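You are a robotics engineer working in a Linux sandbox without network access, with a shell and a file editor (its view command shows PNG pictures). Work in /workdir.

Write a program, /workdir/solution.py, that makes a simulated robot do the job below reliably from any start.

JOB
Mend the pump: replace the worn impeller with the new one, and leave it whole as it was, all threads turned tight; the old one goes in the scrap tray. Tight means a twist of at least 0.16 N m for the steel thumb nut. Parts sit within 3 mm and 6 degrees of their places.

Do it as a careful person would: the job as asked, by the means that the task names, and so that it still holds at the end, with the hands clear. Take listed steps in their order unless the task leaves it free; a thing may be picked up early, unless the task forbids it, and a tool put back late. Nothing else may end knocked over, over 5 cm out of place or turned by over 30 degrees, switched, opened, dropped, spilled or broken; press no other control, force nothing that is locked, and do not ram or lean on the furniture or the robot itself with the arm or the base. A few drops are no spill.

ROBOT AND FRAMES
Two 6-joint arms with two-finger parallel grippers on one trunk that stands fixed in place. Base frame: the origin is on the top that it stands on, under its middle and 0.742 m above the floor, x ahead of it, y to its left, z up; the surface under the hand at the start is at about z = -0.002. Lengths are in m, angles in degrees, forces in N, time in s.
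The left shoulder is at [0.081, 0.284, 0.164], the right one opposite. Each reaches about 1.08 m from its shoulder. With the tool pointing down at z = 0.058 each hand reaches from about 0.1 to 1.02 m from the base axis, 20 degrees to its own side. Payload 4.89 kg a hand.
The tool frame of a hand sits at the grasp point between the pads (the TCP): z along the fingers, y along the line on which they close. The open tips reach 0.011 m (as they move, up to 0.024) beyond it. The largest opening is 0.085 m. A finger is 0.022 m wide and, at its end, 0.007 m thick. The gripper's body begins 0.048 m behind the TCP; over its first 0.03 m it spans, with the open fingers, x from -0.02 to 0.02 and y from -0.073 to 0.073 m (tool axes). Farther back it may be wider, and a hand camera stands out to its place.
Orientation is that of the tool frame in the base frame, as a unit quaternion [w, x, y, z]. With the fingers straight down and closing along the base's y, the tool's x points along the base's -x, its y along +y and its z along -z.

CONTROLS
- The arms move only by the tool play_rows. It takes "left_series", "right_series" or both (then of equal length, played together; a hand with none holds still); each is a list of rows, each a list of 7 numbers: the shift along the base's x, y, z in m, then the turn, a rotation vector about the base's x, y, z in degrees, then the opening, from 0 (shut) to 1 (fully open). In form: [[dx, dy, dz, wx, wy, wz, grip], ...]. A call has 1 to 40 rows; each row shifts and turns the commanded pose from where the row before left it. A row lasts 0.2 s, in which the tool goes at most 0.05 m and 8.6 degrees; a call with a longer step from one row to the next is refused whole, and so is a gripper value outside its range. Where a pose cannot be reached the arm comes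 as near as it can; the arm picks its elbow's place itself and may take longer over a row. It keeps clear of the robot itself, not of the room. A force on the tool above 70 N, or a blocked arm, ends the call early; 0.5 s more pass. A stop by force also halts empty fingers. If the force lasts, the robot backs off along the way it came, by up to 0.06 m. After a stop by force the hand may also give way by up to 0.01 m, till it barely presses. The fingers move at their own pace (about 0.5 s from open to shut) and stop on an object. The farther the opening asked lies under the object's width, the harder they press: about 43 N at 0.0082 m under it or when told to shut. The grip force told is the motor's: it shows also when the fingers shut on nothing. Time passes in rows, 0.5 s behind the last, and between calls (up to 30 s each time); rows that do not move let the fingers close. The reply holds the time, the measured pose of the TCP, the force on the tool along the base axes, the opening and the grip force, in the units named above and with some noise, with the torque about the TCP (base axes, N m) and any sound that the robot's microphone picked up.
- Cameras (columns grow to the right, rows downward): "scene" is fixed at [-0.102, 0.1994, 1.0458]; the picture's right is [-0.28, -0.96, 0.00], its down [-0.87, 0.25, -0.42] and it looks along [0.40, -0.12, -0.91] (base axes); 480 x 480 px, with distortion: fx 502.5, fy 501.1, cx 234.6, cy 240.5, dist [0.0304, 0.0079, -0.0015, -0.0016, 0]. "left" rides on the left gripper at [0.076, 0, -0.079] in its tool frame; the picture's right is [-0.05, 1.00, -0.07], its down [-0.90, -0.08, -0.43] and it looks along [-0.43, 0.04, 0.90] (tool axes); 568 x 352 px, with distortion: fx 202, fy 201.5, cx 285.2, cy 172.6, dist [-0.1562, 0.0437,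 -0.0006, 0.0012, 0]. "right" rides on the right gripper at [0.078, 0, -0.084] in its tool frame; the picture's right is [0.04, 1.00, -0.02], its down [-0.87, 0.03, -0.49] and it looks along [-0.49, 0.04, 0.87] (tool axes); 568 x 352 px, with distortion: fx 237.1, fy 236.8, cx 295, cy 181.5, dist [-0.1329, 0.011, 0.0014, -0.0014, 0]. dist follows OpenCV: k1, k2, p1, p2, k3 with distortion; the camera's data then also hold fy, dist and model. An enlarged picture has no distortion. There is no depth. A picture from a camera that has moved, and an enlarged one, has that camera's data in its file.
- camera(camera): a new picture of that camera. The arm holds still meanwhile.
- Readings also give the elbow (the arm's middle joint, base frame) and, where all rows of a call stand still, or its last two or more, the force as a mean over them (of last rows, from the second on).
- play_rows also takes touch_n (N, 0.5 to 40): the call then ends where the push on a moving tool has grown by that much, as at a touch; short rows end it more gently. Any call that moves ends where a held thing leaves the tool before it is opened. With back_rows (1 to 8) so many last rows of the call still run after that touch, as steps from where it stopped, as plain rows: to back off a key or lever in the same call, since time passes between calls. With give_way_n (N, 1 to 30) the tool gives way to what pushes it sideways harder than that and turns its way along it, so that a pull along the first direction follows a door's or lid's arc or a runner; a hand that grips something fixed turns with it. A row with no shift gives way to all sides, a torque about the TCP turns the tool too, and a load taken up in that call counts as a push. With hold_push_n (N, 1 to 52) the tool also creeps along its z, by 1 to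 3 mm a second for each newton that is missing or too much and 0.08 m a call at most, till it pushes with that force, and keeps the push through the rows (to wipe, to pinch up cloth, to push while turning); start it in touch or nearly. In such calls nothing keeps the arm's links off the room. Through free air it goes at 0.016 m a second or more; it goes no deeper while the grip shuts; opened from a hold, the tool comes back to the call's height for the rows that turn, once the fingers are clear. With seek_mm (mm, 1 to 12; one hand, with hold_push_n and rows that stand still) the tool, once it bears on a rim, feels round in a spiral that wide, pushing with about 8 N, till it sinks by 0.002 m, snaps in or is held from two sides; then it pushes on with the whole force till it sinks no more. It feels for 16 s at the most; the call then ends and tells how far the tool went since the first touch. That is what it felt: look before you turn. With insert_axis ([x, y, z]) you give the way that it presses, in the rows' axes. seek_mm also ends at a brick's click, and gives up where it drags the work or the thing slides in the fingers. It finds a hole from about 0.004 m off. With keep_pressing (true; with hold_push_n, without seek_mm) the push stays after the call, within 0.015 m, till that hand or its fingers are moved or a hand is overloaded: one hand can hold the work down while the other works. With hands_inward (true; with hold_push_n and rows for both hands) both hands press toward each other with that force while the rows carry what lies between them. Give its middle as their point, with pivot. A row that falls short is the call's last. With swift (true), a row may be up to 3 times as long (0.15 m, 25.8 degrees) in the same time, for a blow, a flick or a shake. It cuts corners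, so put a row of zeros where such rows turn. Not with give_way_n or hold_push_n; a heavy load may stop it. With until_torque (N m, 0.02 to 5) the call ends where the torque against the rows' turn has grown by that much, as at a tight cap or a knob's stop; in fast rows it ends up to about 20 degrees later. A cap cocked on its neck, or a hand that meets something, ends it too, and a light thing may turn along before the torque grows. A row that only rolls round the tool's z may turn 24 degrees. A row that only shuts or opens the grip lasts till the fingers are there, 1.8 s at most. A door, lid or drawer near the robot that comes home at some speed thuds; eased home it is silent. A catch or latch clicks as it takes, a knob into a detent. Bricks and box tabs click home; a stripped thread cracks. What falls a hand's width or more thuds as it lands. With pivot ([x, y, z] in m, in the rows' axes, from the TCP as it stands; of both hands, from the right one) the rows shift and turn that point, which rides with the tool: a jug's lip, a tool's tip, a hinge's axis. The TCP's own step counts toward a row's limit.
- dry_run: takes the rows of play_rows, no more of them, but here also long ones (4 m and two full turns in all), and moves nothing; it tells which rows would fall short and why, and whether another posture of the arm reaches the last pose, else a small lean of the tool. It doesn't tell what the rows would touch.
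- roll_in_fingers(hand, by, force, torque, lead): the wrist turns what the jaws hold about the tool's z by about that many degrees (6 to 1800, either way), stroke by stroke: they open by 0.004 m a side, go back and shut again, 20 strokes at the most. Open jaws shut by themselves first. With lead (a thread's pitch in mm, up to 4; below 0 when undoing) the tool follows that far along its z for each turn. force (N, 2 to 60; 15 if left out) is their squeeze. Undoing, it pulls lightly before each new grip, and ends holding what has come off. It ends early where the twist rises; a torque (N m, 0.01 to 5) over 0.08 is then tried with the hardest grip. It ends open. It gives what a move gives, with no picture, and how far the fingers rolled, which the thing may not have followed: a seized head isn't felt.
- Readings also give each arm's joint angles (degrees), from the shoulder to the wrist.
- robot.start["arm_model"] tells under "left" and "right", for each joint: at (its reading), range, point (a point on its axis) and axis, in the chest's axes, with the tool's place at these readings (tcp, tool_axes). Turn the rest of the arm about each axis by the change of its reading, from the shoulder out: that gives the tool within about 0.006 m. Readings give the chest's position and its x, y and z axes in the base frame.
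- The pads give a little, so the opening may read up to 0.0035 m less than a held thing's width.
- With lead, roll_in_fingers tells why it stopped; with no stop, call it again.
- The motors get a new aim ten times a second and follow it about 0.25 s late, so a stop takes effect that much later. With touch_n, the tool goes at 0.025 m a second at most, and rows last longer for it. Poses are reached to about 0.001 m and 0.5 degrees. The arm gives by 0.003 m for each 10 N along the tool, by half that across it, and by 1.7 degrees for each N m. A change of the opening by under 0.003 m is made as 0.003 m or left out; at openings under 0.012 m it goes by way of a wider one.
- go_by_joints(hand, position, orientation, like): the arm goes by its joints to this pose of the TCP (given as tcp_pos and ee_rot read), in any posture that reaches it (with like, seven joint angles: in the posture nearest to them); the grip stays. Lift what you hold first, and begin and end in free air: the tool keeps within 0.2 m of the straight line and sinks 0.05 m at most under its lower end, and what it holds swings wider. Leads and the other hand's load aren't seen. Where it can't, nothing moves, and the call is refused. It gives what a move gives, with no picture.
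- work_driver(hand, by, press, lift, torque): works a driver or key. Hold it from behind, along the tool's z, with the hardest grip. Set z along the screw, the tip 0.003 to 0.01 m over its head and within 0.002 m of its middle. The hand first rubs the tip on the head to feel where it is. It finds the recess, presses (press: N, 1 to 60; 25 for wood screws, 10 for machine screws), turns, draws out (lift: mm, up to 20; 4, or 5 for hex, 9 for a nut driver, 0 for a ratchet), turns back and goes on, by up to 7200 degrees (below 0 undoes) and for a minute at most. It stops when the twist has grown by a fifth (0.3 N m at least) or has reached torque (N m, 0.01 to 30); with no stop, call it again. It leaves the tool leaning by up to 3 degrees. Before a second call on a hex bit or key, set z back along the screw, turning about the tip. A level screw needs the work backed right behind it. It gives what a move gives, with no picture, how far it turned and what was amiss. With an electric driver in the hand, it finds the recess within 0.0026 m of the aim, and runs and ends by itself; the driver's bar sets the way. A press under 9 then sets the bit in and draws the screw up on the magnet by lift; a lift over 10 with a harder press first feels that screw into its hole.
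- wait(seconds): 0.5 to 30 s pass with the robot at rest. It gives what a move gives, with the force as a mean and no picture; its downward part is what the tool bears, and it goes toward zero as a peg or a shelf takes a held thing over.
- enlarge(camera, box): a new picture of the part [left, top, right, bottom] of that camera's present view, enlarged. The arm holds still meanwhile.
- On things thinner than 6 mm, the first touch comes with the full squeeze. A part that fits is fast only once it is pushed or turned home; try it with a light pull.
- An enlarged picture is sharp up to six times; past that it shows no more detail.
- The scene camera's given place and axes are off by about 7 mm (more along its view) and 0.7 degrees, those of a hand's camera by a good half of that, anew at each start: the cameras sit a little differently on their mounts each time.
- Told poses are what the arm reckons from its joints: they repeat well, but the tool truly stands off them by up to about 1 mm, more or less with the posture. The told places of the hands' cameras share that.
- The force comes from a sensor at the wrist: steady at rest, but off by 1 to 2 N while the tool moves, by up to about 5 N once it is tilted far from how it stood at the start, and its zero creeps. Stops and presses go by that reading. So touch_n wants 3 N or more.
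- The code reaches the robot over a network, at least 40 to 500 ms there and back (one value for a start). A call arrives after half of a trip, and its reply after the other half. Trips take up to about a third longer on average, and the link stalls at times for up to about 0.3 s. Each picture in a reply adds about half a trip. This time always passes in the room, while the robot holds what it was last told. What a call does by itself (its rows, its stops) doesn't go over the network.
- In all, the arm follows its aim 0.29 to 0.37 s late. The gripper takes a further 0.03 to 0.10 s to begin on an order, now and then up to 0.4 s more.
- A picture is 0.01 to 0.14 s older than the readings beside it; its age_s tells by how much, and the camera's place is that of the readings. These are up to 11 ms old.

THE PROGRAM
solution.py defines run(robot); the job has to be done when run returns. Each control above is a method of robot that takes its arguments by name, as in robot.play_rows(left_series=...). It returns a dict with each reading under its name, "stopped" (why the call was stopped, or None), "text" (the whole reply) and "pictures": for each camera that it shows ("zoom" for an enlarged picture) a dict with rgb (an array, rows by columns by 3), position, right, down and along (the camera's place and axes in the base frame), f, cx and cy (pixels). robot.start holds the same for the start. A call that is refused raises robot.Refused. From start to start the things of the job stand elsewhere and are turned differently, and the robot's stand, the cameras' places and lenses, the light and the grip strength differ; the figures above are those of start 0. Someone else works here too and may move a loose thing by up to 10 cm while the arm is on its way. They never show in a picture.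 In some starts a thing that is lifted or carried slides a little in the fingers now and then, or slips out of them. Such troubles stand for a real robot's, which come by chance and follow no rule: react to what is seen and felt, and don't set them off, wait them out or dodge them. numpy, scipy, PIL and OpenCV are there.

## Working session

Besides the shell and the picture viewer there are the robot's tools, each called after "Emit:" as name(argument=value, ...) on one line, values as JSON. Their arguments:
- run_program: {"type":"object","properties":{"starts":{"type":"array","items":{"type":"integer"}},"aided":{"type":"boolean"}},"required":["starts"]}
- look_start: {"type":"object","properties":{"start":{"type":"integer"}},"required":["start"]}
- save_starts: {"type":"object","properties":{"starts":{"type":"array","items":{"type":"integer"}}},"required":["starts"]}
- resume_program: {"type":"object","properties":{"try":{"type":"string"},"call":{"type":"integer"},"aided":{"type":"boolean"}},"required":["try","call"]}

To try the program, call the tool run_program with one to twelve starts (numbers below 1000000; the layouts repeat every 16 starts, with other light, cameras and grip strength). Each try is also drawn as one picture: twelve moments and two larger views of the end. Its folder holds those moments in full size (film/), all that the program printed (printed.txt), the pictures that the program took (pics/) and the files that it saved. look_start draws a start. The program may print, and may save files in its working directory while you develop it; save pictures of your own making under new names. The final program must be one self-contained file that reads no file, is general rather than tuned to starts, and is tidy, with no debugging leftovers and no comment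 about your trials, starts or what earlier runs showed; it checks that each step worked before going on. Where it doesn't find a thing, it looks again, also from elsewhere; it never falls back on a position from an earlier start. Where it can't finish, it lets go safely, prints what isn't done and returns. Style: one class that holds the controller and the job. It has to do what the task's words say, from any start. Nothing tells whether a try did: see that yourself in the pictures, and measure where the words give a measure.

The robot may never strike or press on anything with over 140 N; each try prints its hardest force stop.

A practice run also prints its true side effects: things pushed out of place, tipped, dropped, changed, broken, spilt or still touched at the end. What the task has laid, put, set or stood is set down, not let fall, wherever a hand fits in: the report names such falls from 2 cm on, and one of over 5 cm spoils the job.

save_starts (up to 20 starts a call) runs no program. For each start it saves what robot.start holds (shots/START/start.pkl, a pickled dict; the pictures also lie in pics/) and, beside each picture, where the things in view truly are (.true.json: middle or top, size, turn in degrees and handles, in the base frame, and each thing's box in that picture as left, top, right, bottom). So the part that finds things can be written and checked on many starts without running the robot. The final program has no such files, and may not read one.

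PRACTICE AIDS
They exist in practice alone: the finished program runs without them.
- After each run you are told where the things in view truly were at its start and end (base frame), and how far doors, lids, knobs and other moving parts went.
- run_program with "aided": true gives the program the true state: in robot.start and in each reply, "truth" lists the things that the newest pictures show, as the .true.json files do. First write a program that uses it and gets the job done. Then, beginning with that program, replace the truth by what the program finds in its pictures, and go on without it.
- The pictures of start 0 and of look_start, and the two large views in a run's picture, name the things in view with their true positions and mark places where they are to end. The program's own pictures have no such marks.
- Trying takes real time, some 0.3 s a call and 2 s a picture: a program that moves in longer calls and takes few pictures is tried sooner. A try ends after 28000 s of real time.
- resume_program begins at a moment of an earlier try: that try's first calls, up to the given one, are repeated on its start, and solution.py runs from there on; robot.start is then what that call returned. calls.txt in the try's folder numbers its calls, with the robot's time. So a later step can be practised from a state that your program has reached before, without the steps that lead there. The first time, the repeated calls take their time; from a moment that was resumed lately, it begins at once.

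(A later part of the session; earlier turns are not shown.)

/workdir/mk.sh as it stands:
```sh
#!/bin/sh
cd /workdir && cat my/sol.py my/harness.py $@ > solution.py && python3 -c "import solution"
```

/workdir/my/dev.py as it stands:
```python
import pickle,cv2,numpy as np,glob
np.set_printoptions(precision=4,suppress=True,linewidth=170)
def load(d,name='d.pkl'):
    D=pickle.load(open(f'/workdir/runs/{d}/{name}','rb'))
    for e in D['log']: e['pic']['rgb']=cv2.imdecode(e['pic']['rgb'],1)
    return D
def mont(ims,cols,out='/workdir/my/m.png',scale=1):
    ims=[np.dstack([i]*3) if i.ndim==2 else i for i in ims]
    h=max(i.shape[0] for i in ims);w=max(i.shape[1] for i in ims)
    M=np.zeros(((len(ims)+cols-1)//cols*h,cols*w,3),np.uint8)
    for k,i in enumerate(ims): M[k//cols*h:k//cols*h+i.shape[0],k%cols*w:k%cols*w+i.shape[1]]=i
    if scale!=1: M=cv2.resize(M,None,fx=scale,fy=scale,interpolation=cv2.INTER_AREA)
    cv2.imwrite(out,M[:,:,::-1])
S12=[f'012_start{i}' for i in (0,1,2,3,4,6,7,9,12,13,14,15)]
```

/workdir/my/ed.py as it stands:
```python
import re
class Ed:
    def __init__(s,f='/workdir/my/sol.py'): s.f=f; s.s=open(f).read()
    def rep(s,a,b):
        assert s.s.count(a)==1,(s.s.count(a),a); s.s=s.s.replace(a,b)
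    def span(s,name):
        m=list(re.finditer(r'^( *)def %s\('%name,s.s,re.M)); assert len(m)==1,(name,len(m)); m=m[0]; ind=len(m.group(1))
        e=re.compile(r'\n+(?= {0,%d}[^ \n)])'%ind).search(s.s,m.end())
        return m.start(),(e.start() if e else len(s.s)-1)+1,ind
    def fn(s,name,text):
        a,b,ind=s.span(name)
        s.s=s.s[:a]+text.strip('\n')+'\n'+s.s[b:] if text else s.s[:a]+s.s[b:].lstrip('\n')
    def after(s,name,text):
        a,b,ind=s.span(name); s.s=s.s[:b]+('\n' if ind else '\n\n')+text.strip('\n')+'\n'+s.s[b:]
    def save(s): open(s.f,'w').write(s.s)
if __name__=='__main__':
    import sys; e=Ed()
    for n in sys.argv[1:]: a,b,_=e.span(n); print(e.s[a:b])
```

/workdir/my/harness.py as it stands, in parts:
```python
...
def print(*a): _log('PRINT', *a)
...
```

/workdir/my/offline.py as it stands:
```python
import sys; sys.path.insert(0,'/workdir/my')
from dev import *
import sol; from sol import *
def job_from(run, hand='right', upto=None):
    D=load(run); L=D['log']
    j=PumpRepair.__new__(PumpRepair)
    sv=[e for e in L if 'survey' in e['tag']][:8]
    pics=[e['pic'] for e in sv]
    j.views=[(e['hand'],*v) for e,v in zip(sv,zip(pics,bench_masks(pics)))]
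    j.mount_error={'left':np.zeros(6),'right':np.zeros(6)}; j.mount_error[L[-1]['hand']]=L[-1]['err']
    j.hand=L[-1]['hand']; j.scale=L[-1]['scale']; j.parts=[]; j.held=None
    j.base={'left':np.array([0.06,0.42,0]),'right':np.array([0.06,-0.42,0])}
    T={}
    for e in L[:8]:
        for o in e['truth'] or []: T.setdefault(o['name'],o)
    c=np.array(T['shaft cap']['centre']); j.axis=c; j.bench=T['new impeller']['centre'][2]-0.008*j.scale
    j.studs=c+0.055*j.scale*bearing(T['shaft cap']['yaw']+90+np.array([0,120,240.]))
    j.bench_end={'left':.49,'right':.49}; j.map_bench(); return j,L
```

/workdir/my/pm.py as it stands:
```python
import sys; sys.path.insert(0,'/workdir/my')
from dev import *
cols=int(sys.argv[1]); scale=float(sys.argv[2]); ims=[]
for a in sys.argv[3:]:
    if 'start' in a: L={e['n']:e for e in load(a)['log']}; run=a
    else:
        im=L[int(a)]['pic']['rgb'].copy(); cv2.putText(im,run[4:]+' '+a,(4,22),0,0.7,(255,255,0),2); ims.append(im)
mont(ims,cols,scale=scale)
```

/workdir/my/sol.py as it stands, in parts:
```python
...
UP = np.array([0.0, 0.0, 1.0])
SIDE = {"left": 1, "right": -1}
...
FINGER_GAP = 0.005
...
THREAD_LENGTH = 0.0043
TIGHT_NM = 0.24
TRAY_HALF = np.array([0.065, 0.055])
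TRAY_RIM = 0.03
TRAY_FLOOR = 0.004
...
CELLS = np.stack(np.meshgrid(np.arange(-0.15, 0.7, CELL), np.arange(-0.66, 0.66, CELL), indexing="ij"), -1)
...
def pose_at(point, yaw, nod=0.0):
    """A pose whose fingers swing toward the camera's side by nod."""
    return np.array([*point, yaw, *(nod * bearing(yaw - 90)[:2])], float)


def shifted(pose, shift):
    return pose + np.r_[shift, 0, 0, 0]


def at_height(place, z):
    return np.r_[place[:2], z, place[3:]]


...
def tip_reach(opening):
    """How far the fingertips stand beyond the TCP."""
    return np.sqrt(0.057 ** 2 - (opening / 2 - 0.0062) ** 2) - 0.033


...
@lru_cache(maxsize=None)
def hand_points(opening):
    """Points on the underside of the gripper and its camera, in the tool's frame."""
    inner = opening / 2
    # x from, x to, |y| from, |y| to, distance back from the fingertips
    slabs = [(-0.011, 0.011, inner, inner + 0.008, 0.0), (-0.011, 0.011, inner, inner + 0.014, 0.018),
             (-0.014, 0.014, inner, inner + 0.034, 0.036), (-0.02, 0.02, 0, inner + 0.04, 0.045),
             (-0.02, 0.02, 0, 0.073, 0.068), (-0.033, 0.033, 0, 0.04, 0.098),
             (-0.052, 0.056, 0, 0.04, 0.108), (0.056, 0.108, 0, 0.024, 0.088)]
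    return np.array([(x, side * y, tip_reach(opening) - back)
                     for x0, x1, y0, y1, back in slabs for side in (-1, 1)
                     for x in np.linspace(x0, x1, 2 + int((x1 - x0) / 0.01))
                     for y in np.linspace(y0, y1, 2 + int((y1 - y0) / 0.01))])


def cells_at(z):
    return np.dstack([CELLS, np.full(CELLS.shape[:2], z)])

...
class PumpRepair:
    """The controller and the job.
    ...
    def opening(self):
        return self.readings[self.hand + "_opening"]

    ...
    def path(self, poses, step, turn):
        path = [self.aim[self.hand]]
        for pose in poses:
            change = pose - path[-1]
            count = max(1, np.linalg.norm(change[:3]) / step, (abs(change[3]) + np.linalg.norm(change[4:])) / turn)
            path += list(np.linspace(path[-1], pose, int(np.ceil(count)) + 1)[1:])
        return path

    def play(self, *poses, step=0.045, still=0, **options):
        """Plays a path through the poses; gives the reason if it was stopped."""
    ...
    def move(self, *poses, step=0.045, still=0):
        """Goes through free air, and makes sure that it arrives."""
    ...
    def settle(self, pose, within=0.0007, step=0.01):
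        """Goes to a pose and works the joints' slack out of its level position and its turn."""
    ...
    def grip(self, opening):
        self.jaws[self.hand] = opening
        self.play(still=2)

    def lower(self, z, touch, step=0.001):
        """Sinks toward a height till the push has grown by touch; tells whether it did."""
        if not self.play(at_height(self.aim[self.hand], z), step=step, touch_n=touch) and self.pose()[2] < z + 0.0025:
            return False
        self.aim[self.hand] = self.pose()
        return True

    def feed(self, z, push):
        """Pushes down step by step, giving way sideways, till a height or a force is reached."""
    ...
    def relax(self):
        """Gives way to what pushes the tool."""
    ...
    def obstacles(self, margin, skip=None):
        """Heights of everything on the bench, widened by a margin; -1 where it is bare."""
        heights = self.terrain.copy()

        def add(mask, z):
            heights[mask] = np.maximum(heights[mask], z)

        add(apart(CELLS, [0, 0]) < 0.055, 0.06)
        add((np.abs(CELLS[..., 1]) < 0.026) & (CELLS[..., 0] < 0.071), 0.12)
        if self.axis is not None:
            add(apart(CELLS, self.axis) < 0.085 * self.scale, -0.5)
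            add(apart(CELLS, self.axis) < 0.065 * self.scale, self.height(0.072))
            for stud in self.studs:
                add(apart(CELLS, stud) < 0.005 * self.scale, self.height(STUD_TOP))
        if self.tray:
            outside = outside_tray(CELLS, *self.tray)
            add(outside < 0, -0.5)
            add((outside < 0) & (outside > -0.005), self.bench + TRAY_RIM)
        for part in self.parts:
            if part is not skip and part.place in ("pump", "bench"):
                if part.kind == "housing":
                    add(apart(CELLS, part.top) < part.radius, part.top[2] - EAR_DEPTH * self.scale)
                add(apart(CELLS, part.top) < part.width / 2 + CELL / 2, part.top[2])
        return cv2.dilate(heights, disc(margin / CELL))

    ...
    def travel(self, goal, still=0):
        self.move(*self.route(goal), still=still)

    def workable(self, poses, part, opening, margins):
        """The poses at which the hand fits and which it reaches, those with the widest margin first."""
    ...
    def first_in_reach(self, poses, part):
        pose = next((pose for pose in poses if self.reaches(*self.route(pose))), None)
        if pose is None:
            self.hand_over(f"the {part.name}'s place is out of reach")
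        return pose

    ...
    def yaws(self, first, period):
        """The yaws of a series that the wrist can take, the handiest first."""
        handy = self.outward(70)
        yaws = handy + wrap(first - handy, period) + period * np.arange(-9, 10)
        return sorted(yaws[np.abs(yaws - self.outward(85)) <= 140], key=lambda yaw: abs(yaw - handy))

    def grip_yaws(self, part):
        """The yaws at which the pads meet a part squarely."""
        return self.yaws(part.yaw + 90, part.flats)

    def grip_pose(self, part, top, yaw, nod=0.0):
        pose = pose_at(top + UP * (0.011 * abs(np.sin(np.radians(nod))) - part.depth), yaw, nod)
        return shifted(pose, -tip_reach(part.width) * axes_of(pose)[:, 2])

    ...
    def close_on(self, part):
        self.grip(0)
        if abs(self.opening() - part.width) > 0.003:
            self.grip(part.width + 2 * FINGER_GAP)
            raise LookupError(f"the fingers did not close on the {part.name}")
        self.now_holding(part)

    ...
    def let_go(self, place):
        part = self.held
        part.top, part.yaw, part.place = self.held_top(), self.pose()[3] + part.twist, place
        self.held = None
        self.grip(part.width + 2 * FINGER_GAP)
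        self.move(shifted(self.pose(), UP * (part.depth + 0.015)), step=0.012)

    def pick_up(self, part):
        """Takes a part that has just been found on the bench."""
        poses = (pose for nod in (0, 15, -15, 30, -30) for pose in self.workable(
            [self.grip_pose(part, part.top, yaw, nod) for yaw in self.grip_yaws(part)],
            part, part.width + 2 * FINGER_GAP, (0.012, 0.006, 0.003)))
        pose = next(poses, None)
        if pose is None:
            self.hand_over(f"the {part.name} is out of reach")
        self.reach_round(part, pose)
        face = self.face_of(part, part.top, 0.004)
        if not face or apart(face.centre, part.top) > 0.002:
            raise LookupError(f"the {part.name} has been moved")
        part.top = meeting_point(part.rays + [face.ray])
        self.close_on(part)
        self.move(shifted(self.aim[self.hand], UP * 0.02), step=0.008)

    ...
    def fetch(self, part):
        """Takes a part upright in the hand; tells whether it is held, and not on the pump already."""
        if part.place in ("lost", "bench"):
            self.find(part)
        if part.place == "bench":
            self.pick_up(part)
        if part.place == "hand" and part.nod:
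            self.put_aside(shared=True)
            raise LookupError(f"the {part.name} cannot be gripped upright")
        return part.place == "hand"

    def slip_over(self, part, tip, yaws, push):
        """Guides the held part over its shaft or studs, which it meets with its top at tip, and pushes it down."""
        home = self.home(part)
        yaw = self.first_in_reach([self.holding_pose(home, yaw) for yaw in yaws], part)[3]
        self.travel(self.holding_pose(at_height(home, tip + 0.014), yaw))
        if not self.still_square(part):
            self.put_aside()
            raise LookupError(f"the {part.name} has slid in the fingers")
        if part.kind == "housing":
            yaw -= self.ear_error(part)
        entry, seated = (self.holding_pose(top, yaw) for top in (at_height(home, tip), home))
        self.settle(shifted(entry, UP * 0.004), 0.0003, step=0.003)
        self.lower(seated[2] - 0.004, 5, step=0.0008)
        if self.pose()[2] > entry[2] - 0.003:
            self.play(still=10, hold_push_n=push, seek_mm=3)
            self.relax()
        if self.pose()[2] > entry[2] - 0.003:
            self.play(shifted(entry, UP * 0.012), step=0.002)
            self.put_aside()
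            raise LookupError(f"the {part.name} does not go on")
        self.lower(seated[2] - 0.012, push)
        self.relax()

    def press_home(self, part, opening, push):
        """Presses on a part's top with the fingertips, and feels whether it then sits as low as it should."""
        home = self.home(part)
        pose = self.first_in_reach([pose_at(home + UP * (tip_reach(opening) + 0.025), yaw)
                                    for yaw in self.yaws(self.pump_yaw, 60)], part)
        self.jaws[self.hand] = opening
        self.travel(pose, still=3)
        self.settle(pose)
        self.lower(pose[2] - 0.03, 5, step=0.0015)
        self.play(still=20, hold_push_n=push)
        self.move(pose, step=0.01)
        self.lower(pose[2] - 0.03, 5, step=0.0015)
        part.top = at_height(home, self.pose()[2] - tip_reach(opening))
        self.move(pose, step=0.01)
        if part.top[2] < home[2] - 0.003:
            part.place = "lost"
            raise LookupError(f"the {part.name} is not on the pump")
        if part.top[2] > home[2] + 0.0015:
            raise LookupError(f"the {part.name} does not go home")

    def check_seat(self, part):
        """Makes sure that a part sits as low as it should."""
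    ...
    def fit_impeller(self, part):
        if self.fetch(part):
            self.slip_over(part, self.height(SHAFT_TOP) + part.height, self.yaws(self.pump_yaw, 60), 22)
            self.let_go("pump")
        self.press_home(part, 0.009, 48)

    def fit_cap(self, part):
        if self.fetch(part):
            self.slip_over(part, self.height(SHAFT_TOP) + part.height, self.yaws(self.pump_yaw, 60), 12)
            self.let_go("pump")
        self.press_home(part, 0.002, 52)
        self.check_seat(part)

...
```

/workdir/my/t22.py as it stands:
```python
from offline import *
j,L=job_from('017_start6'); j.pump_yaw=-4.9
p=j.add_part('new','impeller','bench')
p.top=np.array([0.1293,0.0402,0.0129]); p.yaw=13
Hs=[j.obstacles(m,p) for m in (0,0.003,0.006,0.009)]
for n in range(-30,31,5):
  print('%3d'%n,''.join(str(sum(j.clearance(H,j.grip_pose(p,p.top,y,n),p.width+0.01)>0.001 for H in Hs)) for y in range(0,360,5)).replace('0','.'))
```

View /workdir/my/m.png

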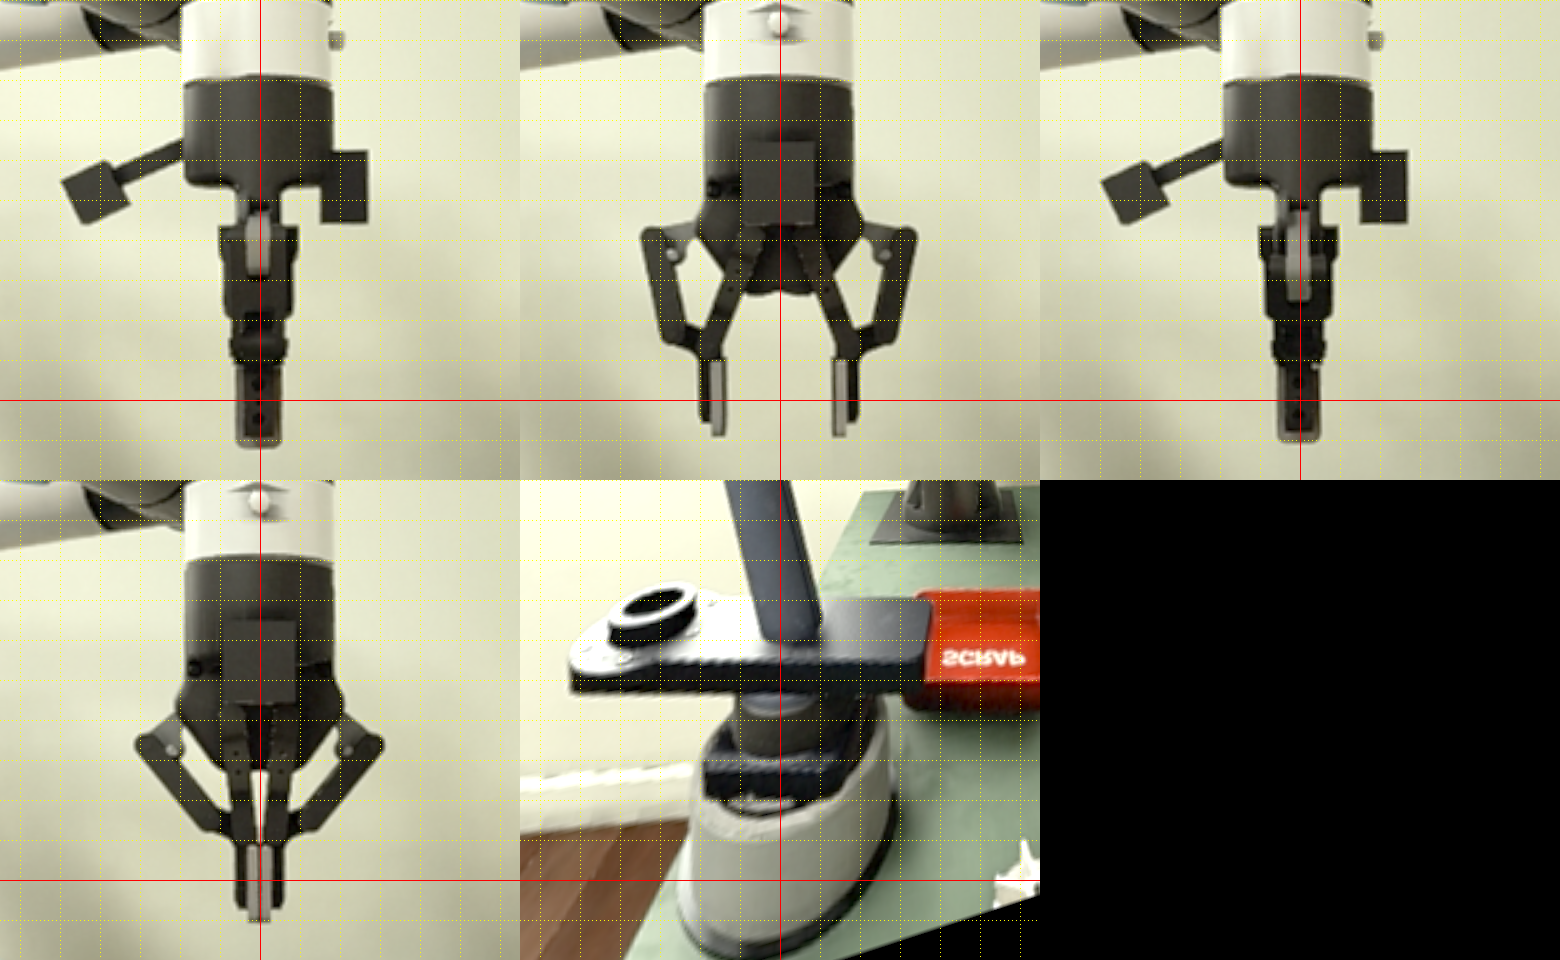

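```bash
cd /workdir/my; cat > e23.py <<'EOF'
from ed import *
e=Ed()
e.fn('hand_points','''
def hand_points(opening):
    """Points on the underside of the gripper and its camera, in the tool's frame."""
    inner, tip = opening / 2, tip_reach(opening)
    knuckle = 0.065 + 0.1 * opening
    # x from, x to, |y| from, |y| to, z
    slabs = [(-0.011, 0.011, inner, inner + 0.008, tip), (-0.011, 0.011, inner, inner + 0.014, tip - 0.006),
             (-0.014, 0.014, inner, inner + 0.02, tip - 0.037), (-0.014, 0.014, inner, inner + 0.035, tip - 0.042),
             (-0.02, 0.02, 0, inner + 0.014, tip - 0.056), (-0.02, 0.02, 0, 0.043, -0.048),
             (-0.009, 0.009, 0.03, (inner + 0.035 + knuckle) / 2, tip - 0.047), (-0.009, 0.009, 0.04, knuckle, -0.04),
             (-0.055, -0.029, 0, 0.019, -0.084), (0.062, 0.104, 0, 0.024, -0.074), (0.03, 0.062, 0, 0.012, -0.1),
             (-0.038, 0.038, 0, 0.014, -0.1), (-0.028, 0.028, 0, 0.028, -0.1)]
    return np.array([(x, side * y, z) for x0, x1, y0, y1, z in slabs for side in (-1, 1)
                     for x in np.linspace(x0, x1, 2 + int((x1 - x0) / 0.008))
                     for y in np.linspace(y0, y1, 2 + int((y1 - y0) / 0.008))])
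''')
e.rep('(CELLS[..., 0] < 0.071), 0.12)','(CELLS[..., 0] < 0.072), 0.113)')
e.save()
EOF
python3 e23.py; python3 t22.py; cd ..; python3 - <<'EOF'
import pickle,glob,sys,numpy as np
sys.path.insert(0,'my'); from sol import *
R=[]
for f in glob.glob('shots/*/start.pkl'):
    s=pickle.load(open(f,'rb')); j=PumpRepair(SimpleNamespace(start=s))
    R+=[j.lens[h]['position'] for h in SIDE]
R=np.array(R); print(R.min(0),R.max(0),R.mean(0), len(hand_points(0.05)))
EOF
```

```text
-30 ........................................................................
-25 ..................................................1.....................
-20 ................................................1121....................
-15 .................................................2221...................
-10 .................................................2321...................
 -5 .....1222221.....................................21.....................
  0 ...12321233321...................................1......................
  5 .........123431.........................................................
 10 ...........123321.......................................................
 15 ............12221.......................................................
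 20 ............1121........................................................
 25 ..............1.........................................................
 30 ........................................................................
[ 0.0749     -0.0072     -0.08552046] [ 0.0863      0.00643083 -0.0779    ] [ 0.08083384 -0.00030869 -0.0815368 ] 720
```

```bash
cd /workdir; grep -h "heard" runs/01[79]*/log.txt | sed 's/.*\(play [0-9]* {[^}]*}\|roll\|play [0-9]* \).*heard/\1 heard/' | sort | uniq -c; cd my; cat > e24.py <<'EOF'
from ed import *
e=Ed()
e.rep('(0.062, 0.104, 0, 0.024, -0.074)','(0.062, 0.108, 0, 0.025, -0.074)')
e.fn('grip_yaws','')
e.rep('''        if abs(self.opening() - part.width) > 0.003:
''','''        if not 0.84 * part.width - 0.002 < self.opening() < part.width + 0.003:
''')
e.rep('UP * (part.depth + 0.015)), step=0.012)','UP * (part.depth + 0.03)), step=0.012)')
e.rep('''        poses = (pose for nod in (0, 15, -15, 30, -30) for pose in self.workable(
            [self.grip_pose(part, part.top, yaw, nod) for yaw in self.grip_yaws(part)],
            part, part.width + 2 * FINGER_GAP, (0.012, 0.006, 0.003)))
        pose = next(poses, None)
''','''        pose = next(self.grips(part), None)
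''')
e.after('let_go','''
    def grips(self, part):
        """Poses at which this hand can take a standing part: upright and square to it first, then any that fits."""
        for skew in (0, part.flats / 2):
            top = part.top + UP * 0.002 * bool(skew)
            for nod in (0, 10, -10, 20, -20, 35, -35):
                poses = [self.grip_pose(part, top, yaw, nod) for yaw in self.yaws(part.yaw + 90 + skew, part.flats)]
                yield from self.workable(poses, part, part.width + 2 * FINGER_GAP, (0.012, 0.006, 0.003))
''')
e.rep('if part.place == "hand" and part.nod:','if part.place == "hand" and (part.nod or part.pinch < part.width - 0.003):')
e.rep('cannot be gripped upright','cannot be gripped squarely')
e.rep('''        self.lower(seated[2] - 0.004, 5, step=0.0008)
        if self.pose()[2] > entry[2] - 0.003:
            self.play(still=10, hold_push_n=push, seek_mm=3)
            self.relax()
''','''        self.lower(seated[2] - 0.004, 5, step=0.0008)
        self.feed(seated[2] - 0.002, push)
        if self.pose()[2] > entry[2] - 0.003:
            self.play(still=10, hold_push_n=push, seek_mm=3)
            self.relax()
            self.feed(seated[2] - 0.002, push)
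''')
e.rep('''        self.lower(seated[2] - 0.012, push)
        self.relax()
''','')
e.fn('press_home','''
    def press_home(self, part, opening):
        """Presses on a part's top with the fingertips, and feels whether it then sits as low as it should."""
        home = self.home(part)
        pose = self.first_in_reach([pose_at(home + UP * (tip_reach(opening) + 0.03), yaw)
                                    for yaw in self.yaws(self.pump_yaw, 60)], part)
        self.travel(pose)
        self.grip(opening)
        self.settle(pose)
        if self.lower(pose[2] - 0.036, 5, step=0.002):
            self.play(still=20, hold_push_n=PRESS_N)
            self.move(shifted(pose, -UP * 0.02 * (self.pose()[2] < pose[2] - 0.025)), step=0.01)
            self.lower(pose[2] - 0.036, 5)
        part.top = at_height(home, self.pose()[2] - tip_reach(opening))
        self.move(pose, step=0.01)
        if part.top[2] < home[2] - 0.003:
            part.place = "lost"
            raise LookupError(f"the {part.name} is not on the pump")
        if part.top[2] > home[2] + 0.0018:
            raise LookupError(f"the {part.name} does not go home")
''')
e.rep('TIGHT_NM = 0.24\n','TIGHT_NM = 0.24\nPRESS_N = 52\n')
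e.rep('self.yaws(self.pump_yaw, 60), 22)','self.yaws(self.pump_yaw, 60), 38)')
e.rep('self.press_home(part, 0.009, 48)','self.press_home(part, 0.0095)')
e.rep('''self.press_home(part, 0.002, 52)
        self.check_seat(part)''','self.press_home(part, 0.002)')
e.save()
EOF
python3 e24.py; cd ..; ./mk.sh
```

```text
      2 play 20 {'hold_push_n': 52} heard: snap']
      5 play 21  heard: pop']
```

Emit:
run_program(starts=[0,1,2,3,4,6], aided=true)

```text
start 0: the program ran to its end; ended at 760 s after 279 calls; force stops 0; side effects: the hand isn't clear of dp impeller; picture: runs/021_start0/film.png
truly, at the start (base frame, m): new impeller middle [0.278, 0.082, 0.005], turned -20.0 degrees; pump housing middle [0.188, 0.055, 0.1], turned -93.0 degrees; steel thumb nut middle [0.24, 0.053, 0.115], turned 50.0 degrees; steel thumb nut middle [0.163, 0.102, 0.114], turned -93.0 degrees; steel thumb nut middle [0.159, 0.011, 0.115], turned -76.0 degrees; worn impeller middle [0.187, 0.055, 0.077], turned -93.0 degrees; scrap top [0.105, -0.167, 0.002], turned -174.0 degrees; leaflet middle [0.48, 0.113, 0.122], turned -86.0 degrees
truly, at the end (base frame, m): new impeller middle [0.278, 0.082, 0.005], turned -20.0 degrees; pump housing middle [0.255, 0.225, 0.033], turned -90.0 degrees; shaft cap middle [0.33, 0.12, 0.005], turned -151.0 degrees; steel thumb nut middle [0.12, -0.063, 0.005], turned -123.0 degrees; steel thumb nut middle [0.301, 0.001, 0.005], turned 17.0 degrees; steel thumb nut middle [0.242, -0.061, 0.005], turned 7.0 degrees; worn impeller middle [0.109, -0.168, 0.009], turned -55.0 degrees; scrap top [0.105, -0.167, 0.002], turned -174.0 degrees; leaflet middle [0.48, 0.113, 0.122], turned -86.0 degrees; scrap tray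 middle [0.105, -0.167, 0.013], turned -174.0 degrees
RuntimeError: the new impeller has been moved
227 675.2 new impeller has been moved
241 697.1 new impeller has been moved
253 717.1 new impeller has been moved
266 738.7 new impeller has been moved
279 759.6 new impeller has been moved

start 1: the program ran to its end; ended at 592 s after 488 calls; force stops 0; side effects: none; picture: runs/021_start1/film.png
truly, at the start (base frame, m): new impeller middle [0.348, 0.12, 0.004], turned 42.0 degrees; pump housing middle [0.189, 0.136, 0.1], turned -93.0 degrees; shaft cap middle [0.188, 0.136, 0.092], turned -93.0 degrees; steel thumb nut middle [0.242, 0.132, 0.114], turned -93.0 degrees; steel thumb nut middle [0.164, 0.184, 0.114], turned -93.0 degrees; steel thumb nut middle [0.159, 0.091, 0.114], turned -93.0 degrees; worn impeller middle [0.188, 0.136, 0.077], turned -93.0 degrees; scrap top [0.055, -0.148, 0.001], turned -54.0 degrees; leaflet middle [0.525, 0.164, 0.139], turned -96.0 degrees
truly, at the end (base frame, m): new impeller middle [0.348, 0.12, 0.004], turned 42.0 degrees; pump housing middle [0.189, 0.136, 0.1], turned -93.0 degrees; shaft cap middle [0.188, 0.136, 0.092], turned -93.0 degrees; steel thumb nut middle [0.242, 0.132, 0.114], turned -93.0 degrees; steel thumb nut middle [0.282, 0.248, 0.008], turned -165.0 degrees; steel thumb nut middle [0.159, 0.091, 0.114], turned -93.0 degrees; worn impeller middle [0.188, 0.136, 0.077], turned -93.0 degrees; scrap top [0.055, -0.148, 0.001], turned -54.0 degrees; leaflet middle [0.525, 0.164, 0.139], turned -96.0 degrees
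RuntimeError: the thumb nut cannot be found
154 161.4 thumb nut's stud is out of reach
169 314.8 thumb nut slipped out of the fingers
275 397.8 thumb nut cannot be found
361 497.5 thumb nut cannot be found
488 592.0 thumb nut cannot be found

start 2: the program ran to its end; ended at 878 s after 355 calls; force stops 0; side effects: the hand isn't clear of dp cap; picture: runs/021_start2/film.png
truly, at the start (base frame, m): new impeller middle [0.306, -0.07, 0.007], turned 92.0 degrees; pump housing middle [0.202, 0.042, 0.1], turned -94.0 degrees; shaft cap middle [0.202, 0.042, 0.092], turned -94.0 degrees; steel thumb nut middle [0.253, 0.038, 0.115], turned 126.0 degrees; steel thumb nut middle [0.179, 0.089, 0.114], turned -94.0 degrees; steel thumb nut middle [0.172, -0.001, 0.114], turned 114.0 degrees; worn impeller middle [0.202, 0.042, 0.078], turned -94.0 degrees; scrap top [0.138, -0.171, 0.004], turned -97.0 degrees; leaflet middle [0.498, -0.001, 0.141], turned -92.0 degrees
truly, at the end (base frame, m): new impeller middle [0.202, 0.042, 0.078], turned 86.0 degrees; pump housing middle [0.225, 0.225, 0.035], turned -90.0 degrees; shaft cap middle [0.202, 0.042, 0.092], turned -96.0 degrees; steel thumb nut middle [0.242, -0.076, 0.006], turned 7.0 degrees; steel thumb nut middle [0.3, 0.12, 0.006], turned 3.0 degrees; steel thumb nut middle [0.329, 0.015, 0.006], turned -10.0 degrees; worn impeller middle [0.138, -0.171, 0.011], turned -70.0 degrees; scrap top [0.138, -0.171, 0.004], turned -97.0 degrees; scrap tray middle [0.138, -0.171, 0.015], turned -97.0 degrees; leaflet middle [0.498, -0.001, 0.141], turned -92.0 degrees
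RuntimeError: the arm cannot reach a pose that the job needs
231 696.1 new impeller slipped out of the fingers

start 3: the program ran to its end; ended at 1728 s after 596 calls; force stops 1, the hardest at 70 N; side effects: none; picture: runs/021_start3/film.png
truly, at the start (base frame, m): new impeller middle [0.022, 0.128, 0.001], turned -16.0 degrees; pump housing middle [0.176, 0.151, 0.099], turned -87.0 degrees; steel thumb nut middle [0.23, 0.154, 0.114], turned 35.0 degrees; steel thumb nut middle [0.145, 0.197, 0.114], turned 16.0 degrees; steel thumb nut middle [0.151, 0.102, 0.114], turned -87.0 degrees; scrap top [0.169, -0.069, -0.003], turned 19.0 degrees; leaflet middle [0.496, 0.168, 0.132], turned -91.0 degrees
truly, at the end (base frame, m): new impeller middle [0.175, 0.151, 0.075], turned -26.0 degrees; pump housing middle [0.175, 0.151, 0.099], turned -87.0 degrees; steel thumb nut middle [0.23, 0.154, 0.114], turned 61.0 degrees; steel thumb nut middle [0.145, 0.197, 0.114], turned -135.0 degrees; steel thumb nut middle [0.151, 0.102, 0.114], turned -83.0 degrees; worn impeller middle [0.171, -0.068, 0.005], turned -100.0 degrees; scrap top [0.169, -0.069, -0.003], turned 19.0 degrees; leaflet middle [0.496, 0.168, 0.132], turned -91.0 degrees
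128 312.6 thumb nut's stud is out of reach
444 1231.5 thumb nut has been moved
495 1305.6 thumb nut cannot be gripped squarely

start 4: the program ran to its end; ended at 1737 s after 565 calls; force stops 0; side effects: none; picture: runs/021_start4/film.png
truly, at the start (base frame, m): new impeller middle [0.219, -0.209, 0.004], turned -141.0 degrees; pump housing middle [0.174, -0.08, 0.112], turned -94.0 degrees; steel thumb nut middle [0.233, -0.084, 0.13], turned -92.0 degrees; steel thumb nut middle [0.147, -0.025, 0.129], turned -179.0 degrees; steel thumb nut middle [0.14, -0.129, 0.128], turned -94.0 degrees; scrap top [0.012, -0.21, 0.0], turned -94.0 degrees; leaflet middle [0.433, -0.144, 0.121], turned -92.0 degrees
truly, at the end (base frame, m): new impeller middle [0.173, -0.079, 0.086], turned -154.0 degrees; pump housing middle [0.174, -0.08, 0.112], turned -94.0 degrees; steel thumb nut middle [0.233, -0.084, 0.128], turned -145.0 degrees; steel thumb nut middle [0.147, -0.025, 0.128], turned 24.0 degrees; steel thumb nut middle [0.14, -0.129, 0.128], turned 105.0 degrees; worn impeller middle [0.016, -0.207, 0.008], turned -65.0 degrees; scrap top [0.012, -0.21, 0.0], turned -94.0 degrees; leaflet middle [0.433, -0.144, 0.121], turned -92.0 degrees

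start 6: the program ran to its end; ended at 916 s after 281 calls; force stops 0; side effects: the hand isn't clear of dp impeller; picture: runs/021_start6/film.png
truly, at the start (base frame, m): new impeller middle [0.129, 0.04, 0.004], turned -167.0 degrees; pump housing middle [0.201, 0.099, 0.097], turned -95.0 degrees; steel thumb nut middle [0.253, 0.094, 0.112], turned 179.0 degrees; steel thumb nut middle [0.179, 0.147, 0.111], turned -95.0 degrees; steel thumb nut middle [0.171, 0.056, 0.112], turned 108.0 degrees; scrap top [0.105, -0.118, 0.0], turned -1.0 degrees; leaflet middle [0.53, 0.129, 0.137], turned -105.0 degrees
truly, at the end (base frame, m): new impeller middle [0.129, 0.04, 0.004], turned -167.0 degrees; pump housing middle [0.255, 0.27, 0.031], turned -90.0 degrees; shaft cap middle [0.195, -0.029, 0.003], turned -91.0 degrees; worn impeller middle [0.105, -0.121, 0.008], turned -60.0 degrees; scrap top [0.105, -0.118, 0.0], turned -1.0 degrees; scrap tray middle [0.105, -0.118, 0.011], turned -1.0 degrees; leaflet middle [0.53, 0.129, 0.137], turned -105.0 degrees
RuntimeError: the new impeller has been moved
228 823.8 new impeller has been moved
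241 846.4 new impeller has been moved
254 869.1 new impeller has been moved
268 892.7 new impeller has been moved
281 915.4 new impeller has been moved
```

```bash
cd /workdir; ./lg 021_start0 222 227 150 | grep -E "face|vanes|play 3"; ./lg 021_start6 222 228 150 | grep -E "face|vanes|play 3"; echo; ./lg 021_start2 348 355 190 | grep play; echo; grep -E "force on the tool|too high|above" runs/021_start3/log.txt | cut -c1-300| sed 's/   */ /g'; ./lg 021_start3 430 444 150 | grep -E "face|TRUE|play 3"; echo;  ./lg 021_start1 166 200 170 | grep -E "TRUE|slip|left the"; python3 my/pm.py 3 0.8 021_start0 227 021_start6 228 021_start3 444
```

```text
 226 675.2 . play 3 [0.2776 0.0818 0.0207 189.6415] F [0.0, 0.4, 0.7] Tz 0.03 o 0.052 g 0.0 
 227 675.2 < find_face <face s0.03 f0.23 z1.0350 [0.2797 0.0783 0.0125]>
 222 811.5 < find_face <face s0.75 f0.87 z1.0198 [0.1293 0.0401 0.0114]>
 222 811.5 < find_vanes (0.7020, 13.5000)
 222 811.5 < find_vanes (0.5431, 13.5000)
 222 811.5 < find_vanes (0.7589, 13.5000)
 227 823.8 . play 3 [0.1294 0.0402 0.0197 403.5815] F [0.1, 0.2, 1.4] Tz 0.0 o 0.0528 g 0.0 
 228 823.8 < find_face <face s0.04 f0.29 z1.0295 [0.13 0.0408 0.0106]>

 348 862.8 . play 1 [0.2023 0.0425 0.1514 235.5384] F [0.2, -1.2, -0.5] Tz 0.01 o 0.0026 g 0.0 
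 349 863.8 . play 1 [0.2023 0.0425 0.1514 235.5384] F [0.3, -1.3, -0.4] Tz 0.02 o 0.0026 g 0.0 
 350 865.2 . play 3 [0.2022 0.0425 0.1513 235.5384] F [0.3, -1.2, -0.5] Tz 0.01 o 0.0026 g 0.0 
 351 869.1 . play 18 {'touch_n': 5} [0.2033 0.0424 0.1238 235.5384] F [0.4, -1.0, 0.2] Tz 0.02 o 0.0013 g 0.1 ['stopped in row 16: touch']
 352 873.9 . play 20 {'hold_push_n': 52} [0.2037 0.0424 0.1218 235.6932] F [-4.8, -11.6, 50.5] Tz 0.02 o 0.0 g 34.7 ['heard: snap']
 353 875.0 . play 1 [0.2035 0.0424 0.122 235.0261] F [2.2, -6.1, 27.0] Tz 0.04 o 0.0 g 34.9 
 354 876.9 . play 1 [0.2007 0.0415 0.1227 235.5384] F [1.7, 0.2, 6.1] Tz 0.01 o 0.0 g 34.5 
 355 877.9 . play 1 [0.201 0.0419 0.1294 235.5384] F [0.7, -0.9, -0.3] Tz 0.0 o 0.002 g 0.2 ['stopped in row 1: the held thing left the tool']

 229 789.9 . play 2 [ 0.0226 0.1267 0.0165 133.4825] F [0.4, 0.5, 2.1] Tz 0.0 o 0.0439 g 41.7 ['stops so far: 1, the hardest at 70 N', 'stopped in row 1: the force on the tool passed its limit at 70 N (the readings are from after the stop)']
 430 1210.5 < find_face <face s0.57 f0.63 z0.9813 [0.2303 0.1541 0.1221]>
 434 1215.2 < find_face <face s0.86 f0.91 z0.9892 [0.2705 0.2428 0.0068]>
 437 1219.7 < find_face <face s0.71 f0.47 z0.9877 [0.2705 0.2433 0.0068]>
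 443 1231.5 . play 3 [0.2704 0.243 0.0187 -0.4584] F [-0.6, 1.6, 0.1] Tz 0.01 o 0.034 g 0.1 ['stops so far: 1, the hardest at 70 N']
 444 1231.5 TRUE nut (0.219, 0.239, 0.0) 82.0 0 rel [-51.4 -4. -18.7]
 444 1231.5 < find_face <face s0.04 f0.03 z1.0495 [0.2742 0.2448 0.0067]>

 166 305.8 TRUE nut (0.164, 0.184, 0.124) -16.0 0 rel [0. 1. -16.8]
 169 314.8 . play 27 [0.286 0.2284 0.0677 89.919 ] F [0.3, 0.9, 0.4] Tz 0.0 o 0.0 g 26.4 ['stopped in row 27: the held thing left the tool']
 169 314.8 !! set_down LookupError('the nut slipped out of the fingers')
 169 314.8 !! put_aside LookupError('the nut slipped out of the fingers')
 169 314.8 !! remove LookupError('the nut slipped out of the fingers')
 169 314.8 PRINT retry the nut slipped out of the fingers
 171 318.1 TRUE nut (0.282, 0.248, 0.008) -165.0 90 rel [-59. -50. -360.4]
```

View /workdir/my/m.png

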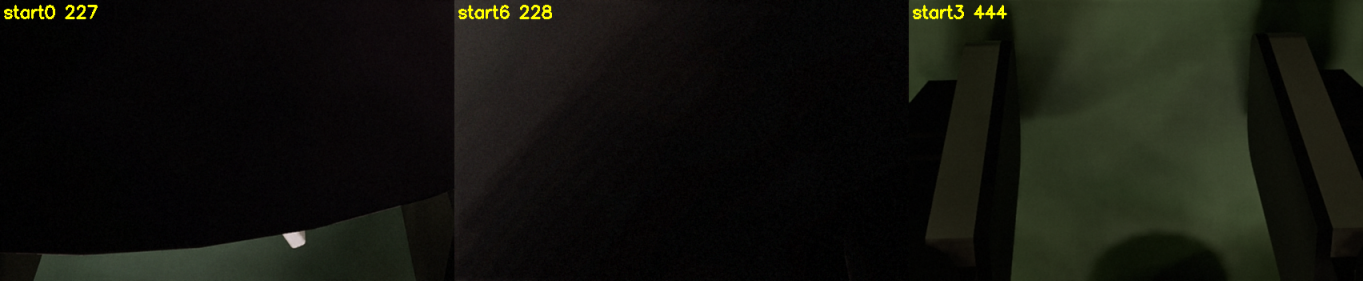

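```bash
cd /workdir; ./lg 021_start3 220 232 200 | grep -vE "vanes|> |< (find|sight) "| cut -c1-150; grep -H "left the tool'" runs/*/log.txt | grep -v RuntimeE | sed 's/   */ /g; s/runs.//; s/.log.txt//' | cut -c1-190; ./lg 021_start2 226 240 130 | grep -E "play|TRUE" | head -12
```

```text
 220 779.6 . play 16 [0.0316 0.1261 0.1691 119.9985] F [-0.2, 0.7, 0.1] Tz -0.01 o 0.0541 g 0.0 
 221 779.6 < find_face <face s0.76 f0.81 z1.0132 [0.022 0.1276 0.0093]>
 223 782.2 . play 6 [0.0225 0.1279 0.0634 133.5878] F [0.4, 1.1, 0.6] Tz 0.0 o 0.0541 g 0.0 
 224 785.4 . play 12 {'touch_n': 5} [0.0231 0.1275 0.0172 133.4825] F [-0.7, 0.7, 0.6] Tz 0.01 o 0.0541 g 0.1 
 225 786.4 . play 1 [0.0232 0.1277 0.016 133.4825] F [-0.6, 0.1, 0.5] Tz 0.01 o 0.0541 g 0.1 
 226 787.4 . play 1 [0.0224 0.1267 0.0161 133.4825] F [0.2, 0.7, 0.7] Tz 0.01 o 0.0541 g 0.0 
 227 788.8 . play 3 [0.0224 0.1268 0.0161 133.4825] F [0.0, 0.7, 0.7] Tz 0.0 o 0.0541 g 0.1 
 228 788.8 < find_face <face s0.77 f0.89 z1.0215 [0.0221 0.1276 0.008 ]>
 229 789.9 . play 2 [0.0226 0.1267 0.0165 133.4825] F [0.4, 0.5, 2.1] Tz 0.0 o 0.0439 g 41.7 ['stops so far: 1, the hardest at 70 N', 'stopped in row 
 230 789.9 < find_face <face s0.73 f0.87 z1.0249 [0.0222 0.1273 0.0078]>
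 231 791.6 . play 3 [0.0224 0.1269 0.0364 133.4825] F [0.0, 0.8, -0.3] Tz -0.01 o 0.0439 g 41.4 ['stops so far: 1, the hardest at 70 N']
 231 791.6 < pick_up <new impeller hand [0.0222 0.1274 0.0078] y43.5>
 231 791.6 < fetch True <new impeller hand [0.0222 0.1274 0.0078] y43.5>
016_start0: 120 277.2 . play 15 [ 0.2393 -0.06 0.1629 300.2544] F [-0.2, 0.4, 0.4] Tz 0.01 o 0.0 g 35.1 ['heard: thud', 'stopped in row 14: the held thing left the tool']
016_start0: 173 578.4 . play 16 {'touch_n': 5} [ 0.2823 0.1653 0.0357 180.2292] F [-0.8, 0.6, 0.7] Tz 0.02 o 0.0 g 33.9 ['stopped in row 16: the held thing left the tool']
016_start1: 163 596.7 . play 16 {'touch_n': 5} [ 0.1673 -0.0132 0.0344 29.9071] F [0.5, 1.0, -0.5] Tz 0.03 o 0.0 g 26.5 ['stopped in row 16: the held thing left the tool']
017_start0: 318 831.9 . play 3 [ 0.1862 0.0543 0.1256 237.4861] F [0.3, 1.0, -0.1] Tz 0.01 o 0.0012 g 0.0 ['stopped in row 3: the held thing left the tool']
017_start1: 170 315.2 . play 31 [ 0.257 0.2589 0.0667 60.1581] F [0.2, 1.2, -0.2] Tz 0.01 o 0.0 g 26.3 ['stopped in row 31: the held thing left the tool']
017_start1: 327 830.6 . play 3 [ 0.1875 0.1361 0.1166 116.9127] F [0.7, -0.1, -0.8] Tz 0.01 o 0.0097 g 0.1 ['stopped in row 3: the held thing left the tool']
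017_start11: 317 855.1 . play 3 [ 0.1653 0.0284 0.1262 245.0918] F [0.3, 0.3, 0.4] Tz -0.03 o 0.002 g 0.0 ['stopped in row 3: the held thing left the tool']
021_start1: 169 314.8 . play 27 [ 0.286 0.2284 0.0677 89.919 ] F [0.3, 0.9, 0.4] Tz 0.0 o 0.0 g 26.4 ['stopped in row 27: the held thing left the tool']
021_start2: 231 696.1 . play 12 [ 0.2837 -0.046 0.097 241.8489] F [0.1, -1.0, -1.0] Tz 0.0 o 0.0 g 35.1 ['stopped in row 4: the held thing left the tool']
021_start2: 355 877.9 . play 1 [ 0.201 0.0419 0.1294 235.5384] F [0.7, -0.9, -0.3] Tz 0.0 o 0.002 g 0.2 ['stopped in row 1: the held thing left the tool']
021_start3: 317 922.4 . play 1 [ 0.1742 0.1516 0.1219 123.2821] F [0.1, 1.7, 0.6] Tz -0.01 o 0.0021 g 0.1 ['stops so far: 1, the hardest at 70 N', 'stopped in row 1: the held thing left the 
021_start4: 313 920.3 . play 1 [ 0.1732 -0.0793 0.1186 236.2056] F [-0.5, -0.3, 3.5] Tz 0.01 o 0.0088 g 0.1 ['stopped in row 1: the held thing left the tool']
021_start4: 364 992.8 . play 1 [ 0.1714 -0.0799 0.1339 236.2056] F [1.2, -0.5, 2.9] Tz 0.0 o 0.0013 g 0.1 ['stopped in row 1: the held thing left the tool']
 227 692.7 . play 2 [0.3067 -0.0695 0.0236 243.3426] F [0.4, -0.8, 2.2] Tz 0.01 o 0.0416 g 44.5 
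 229 694.4 . play 3 [0.3066 -0.0698 0.0428 243.3426] F [0.2, -1.3, -0.5] Tz 0.01 o 0.0416 g 44.6 
 231 696.1 . play 12 [0.2837 -0.046 0.097 241.8489] F [0.1, -1.0, -1.0] Tz 0.0 o 0.0 g 35.1 ['stopped in row 4: the held thing lef
 232 700.3 . play 17 [0.3364 -0.3036 0.3718 269.8322] F [0.0, -1.4, 0.0] Tz 0.02 o 0.0 g 35.4 
 233 700.3 TRUE new impeller (0.311, -0.074, 0.007) 93.0 0 rel [-25.4 229.6 -364.8]
 234 702.6 . play 6 [0.2968 -0.2087 0.387 270.1628] F [0.2, -1.6, -0.1] Tz 0.01 o 0.0 g 34.8 
 236 705.0 . play 7 [0.1666 -0.1085 0.3871 270.1628] F [0.2, -1.2, -0.3] Tz 0.01 o 0.0 g 35.1 
 238 707.5 . play 7 [0.3171 -0.0273 0.3951 270.0811] F [0.0, -1.0, 0.1] Tz 0.01 o 0.0 g 35.0 
 240 710.2 . play 8 [0.1667 0.0726 0.3951 270.0811] F [0.2, -1.3, -0.4] Tz 0.01 o 0.0 g 34.8 
```

```bash
cd /workdir; ./lg 021_start4 1 999 210 | awk '/> fit_housing/{f=1} f' | grep -vE "play 1 |find_|sight|find |fetch" | awk '/> slip_over/{g=1} g' | head -48 | cut -c1-200
```

```text
 384 1019.3 > slip_over <housing hand [0.3148 0.1658 0.0757] y0.5>, 0.1720, (206.0782), 15
 386 1024.0 . play 19 [0.1737 -0.0805 0.1826 205.8776] F [-0.9, -0.8, 0.7] Tz 0.01 o 0.034 g 42.9 
 386 1024.0 > still_square <housing hand [0.3148 0.1658 0.0757] y0.5>
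 388 1024.9 TRUE pump housing (0.174, -0.081, 0.147) -94.0 0 rel [0.3 -0.6 -35.8]
 388 1024.9 < still_square True <housing hand [0.3148 0.1658 0.0757] y0.5>
 388 1024.9 > ear_error <housing hand [0.3148 0.1658 0.0757] y0.5>
 389 1024.9 < ear_error 0.6888 <housing hand [0.3148 0.1658 0.0757] y0.5>
 390 1026.7 . play 4 [0.1742 -0.0802 0.172 205.4055] F [0.4, -0.5, 0.7] Tz -0.02 o 0.034 g 43.0 
 397 1033.5 . play 3 [0.1733 -0.0794 0.1721 205.4055] F [-0.6, -0.8, 0.2] Tz -0.01 o 0.034 g 42.7 
 398 1041.0 . play 36 {'touch_n': 5} [0.1734 -0.0789 0.1479 205.4055] F [0.0, -0.4, 2.0] Tz -0.02 o 0.034 g 42.9 ['stopped in row 34: touch']
 398 1041.0 > feed 0.1456, 15
 399 1042.3 . play 3 [0.1735 -0.0788 0.1479 205.4055] F [-1.2, -1.3, 9.7] Tz -0.07 o 0.034 g 42.8 
 400 1043.6 . play 3 [0.1735 -0.0788 0.1478 205.2937] F [-2.3, -3.4, 17.3] Tz 0.14 o 0.034 g 43.0 
 401 1045.0 . play 3 [0.1735 -0.0788 0.1478 205.2937] F [-3.3, -4.9, 18.8] Tz -0.3 o 0.034 g 42.9 
 402 1046.1 . play 2 [0.1734 -0.0796 0.1477 205.4055] F [0.1, -0.2, 3.2] Tz -0.01 o 0.034 g 42.5 
 403 1047.4 . play 3 [0.1733 -0.0797 0.1477 205.4055] F [-0.8, -0.9, 5.5] Tz -0.05 o 0.034 g 43.0 
 405 1049.6 . play 3 [0.1734 -0.0796 0.1485 205.4055] F [-0.2, -0.3, 0.3] Tz -0.01 o 0.034 g 42.6 
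 405 1049.6 < slip_over <housing hand [0.3148 0.1658 0.0757] y0.5>
 406 1050.7 . play 2 [0.1734 -0.0796 0.1484 205.4055] F [-0.3, -0.1, 1.3] Tz -0.01 o 0.0432 g 0.0 
 407 1052.4 . play 5 [0.1726 -0.0801 0.2043 205.4055] F [0.3, -0.9, 0.6] Tz -0.02 o 0.0432 g 0.0 
 407 1052.4 > check_seat <housing pump [0.1727 -0.0796 0.1524] y-4.6>
 409 1057.3 . play 20 [0.1684 -0.0718 0.238 329.9822] F [-0.4, -1.0, 1.1] Tz 0.0 o 0.0432 g 0.0 
 410 1057.3 TRUE shaft cap (0.173, -0.079, 0.102) 175.0 0 rel [4.6 -7.2 -136. ]
 412 1061.6 . play 16 [0.1799 -0.0754 0.2383 240.0015] F [-0.5, -0.8, 0.5] Tz -0.02 o 0.0432 g 0.1 
 413 1061.6 < check_seat <housing pump [0.1729 -0.0796 0.1512] y-4.5>
 413 1061.6 < fit_housing <housing pump [0.1729 -0.0796 0.1512] y-4.5>
 413 1061.6 > fit_nut <nut bench [0.1499 0.0601 0.0103] y-241.7>
 416 1066.3 . play 17 [0.1455 0.0676 0.1931 329.9822] F [-0.8, -0.7, 1.3] Tz 0.0 o 0.0432 g 0.1 
 419 1070.5 . play 16 [0.1574 0.0641 0.1927 240.0015] F [-0.7, -0.7, 0.9] Tz -0.02 o 0.0432 g 0.1 
 420 1070.5 > pick_up <nut bench [0.1469 0.0627 0.0109] y-241.7>
 422 1075.2 . play 16 [0.1466 0.0615 0.0652 148.3138] F [-0.3, -1.4, 1.5] Tz -0.01 o 0.0352 g 0.0 
 423 1078.1 . play 11 {'touch_n': 5} [0.1469 0.0617 0.023 148.3138] F [-0.5, -1.0, 1.5] Tz -0.02 o 0.0352 g 0.0 
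 427 1082.2 . play 3 [0.1473 0.0624 0.0221 148.3138] F [-0.5, -0.7, 1.3] Tz -0.01 o 0.0352 g 0.1 
 429 1083.7 . play 2 [0.1469 0.0628 0.0223 148.3138] F [-0.9, -1.2, 1.4] Tz 0.0 o 0.0255 g 43.1 
 430 1083.7 TRUE nut (0.147, 0.063, 0.003) -119.0 0 rel [0.1 0.2 -19.3]
 431 1085.1 . play 3 [0.147 0.0628 0.0426 148.3138] F [-0.9, -0.5, 0.2] Tz -0.02 o 0.0255 g 42.6 
 431 1085.1 < pick_up <nut hand [0.147 0.0628 0.011 ] y-241.7>
 431 1085.1 > slip_over <nut hand [0.147 0.0628 0.011 ] y-241.7>, 0.1492, (385.0000), 6
 433 1092.6 . play 33 [0.1472 -0.0275 0.1749 384.9581] F [-0.6, -0.7, 0.2] Tz 0.0 o 0.0255 g 42.5 
 434 1093.5 > still_square <nut hand [0.147 0.0628 0.011 ] y-241.7>
 436 1094.5 TRUE nut (0.146, -0.026, 0.155) 118.0 0 rel [0.2 0. -18.3]
 436 1094.5 < still_square True <nut hand [0.147 0.0628 0.011 ] y-241.7>
 437 1096.2 . play 4 [0.1461 -0.0257 0.1633 384.8215] F [0.1, -0.7, 0.9] Tz -0.01 o 0.0255 g 43.1 
 438 1097.5 . play 3 [0.146 -0.0257 0.1633 384.8215] F [0.1, -0.9, 0.6] Tz -0.01 o 0.0255 g 42.7 
 439 1100.5 . play 29 {'touch_n': 5} [0.1464 -0.0254 0.1548 384.8215] F [1.2, -0.2, 0.9] Tz 0.0 o 0.0255 g 42.8 ['stopped in row 12: touch']
 439 1100.5 > feed 0.1424, 6
 440 1101.8 . play 3 [0.1464 -0.0254 0.1548 384.8215] F [0.1, -1.1, 4.2] Tz -0.01 o 0.0255 g 43.1 
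 441 1103.1 . play 3 [0.1464 -0.0254 0.1548 384.8215] F [-0.3, -1.9, 6.9] Tz -0.01 o 0.0255 g 42.7 
```

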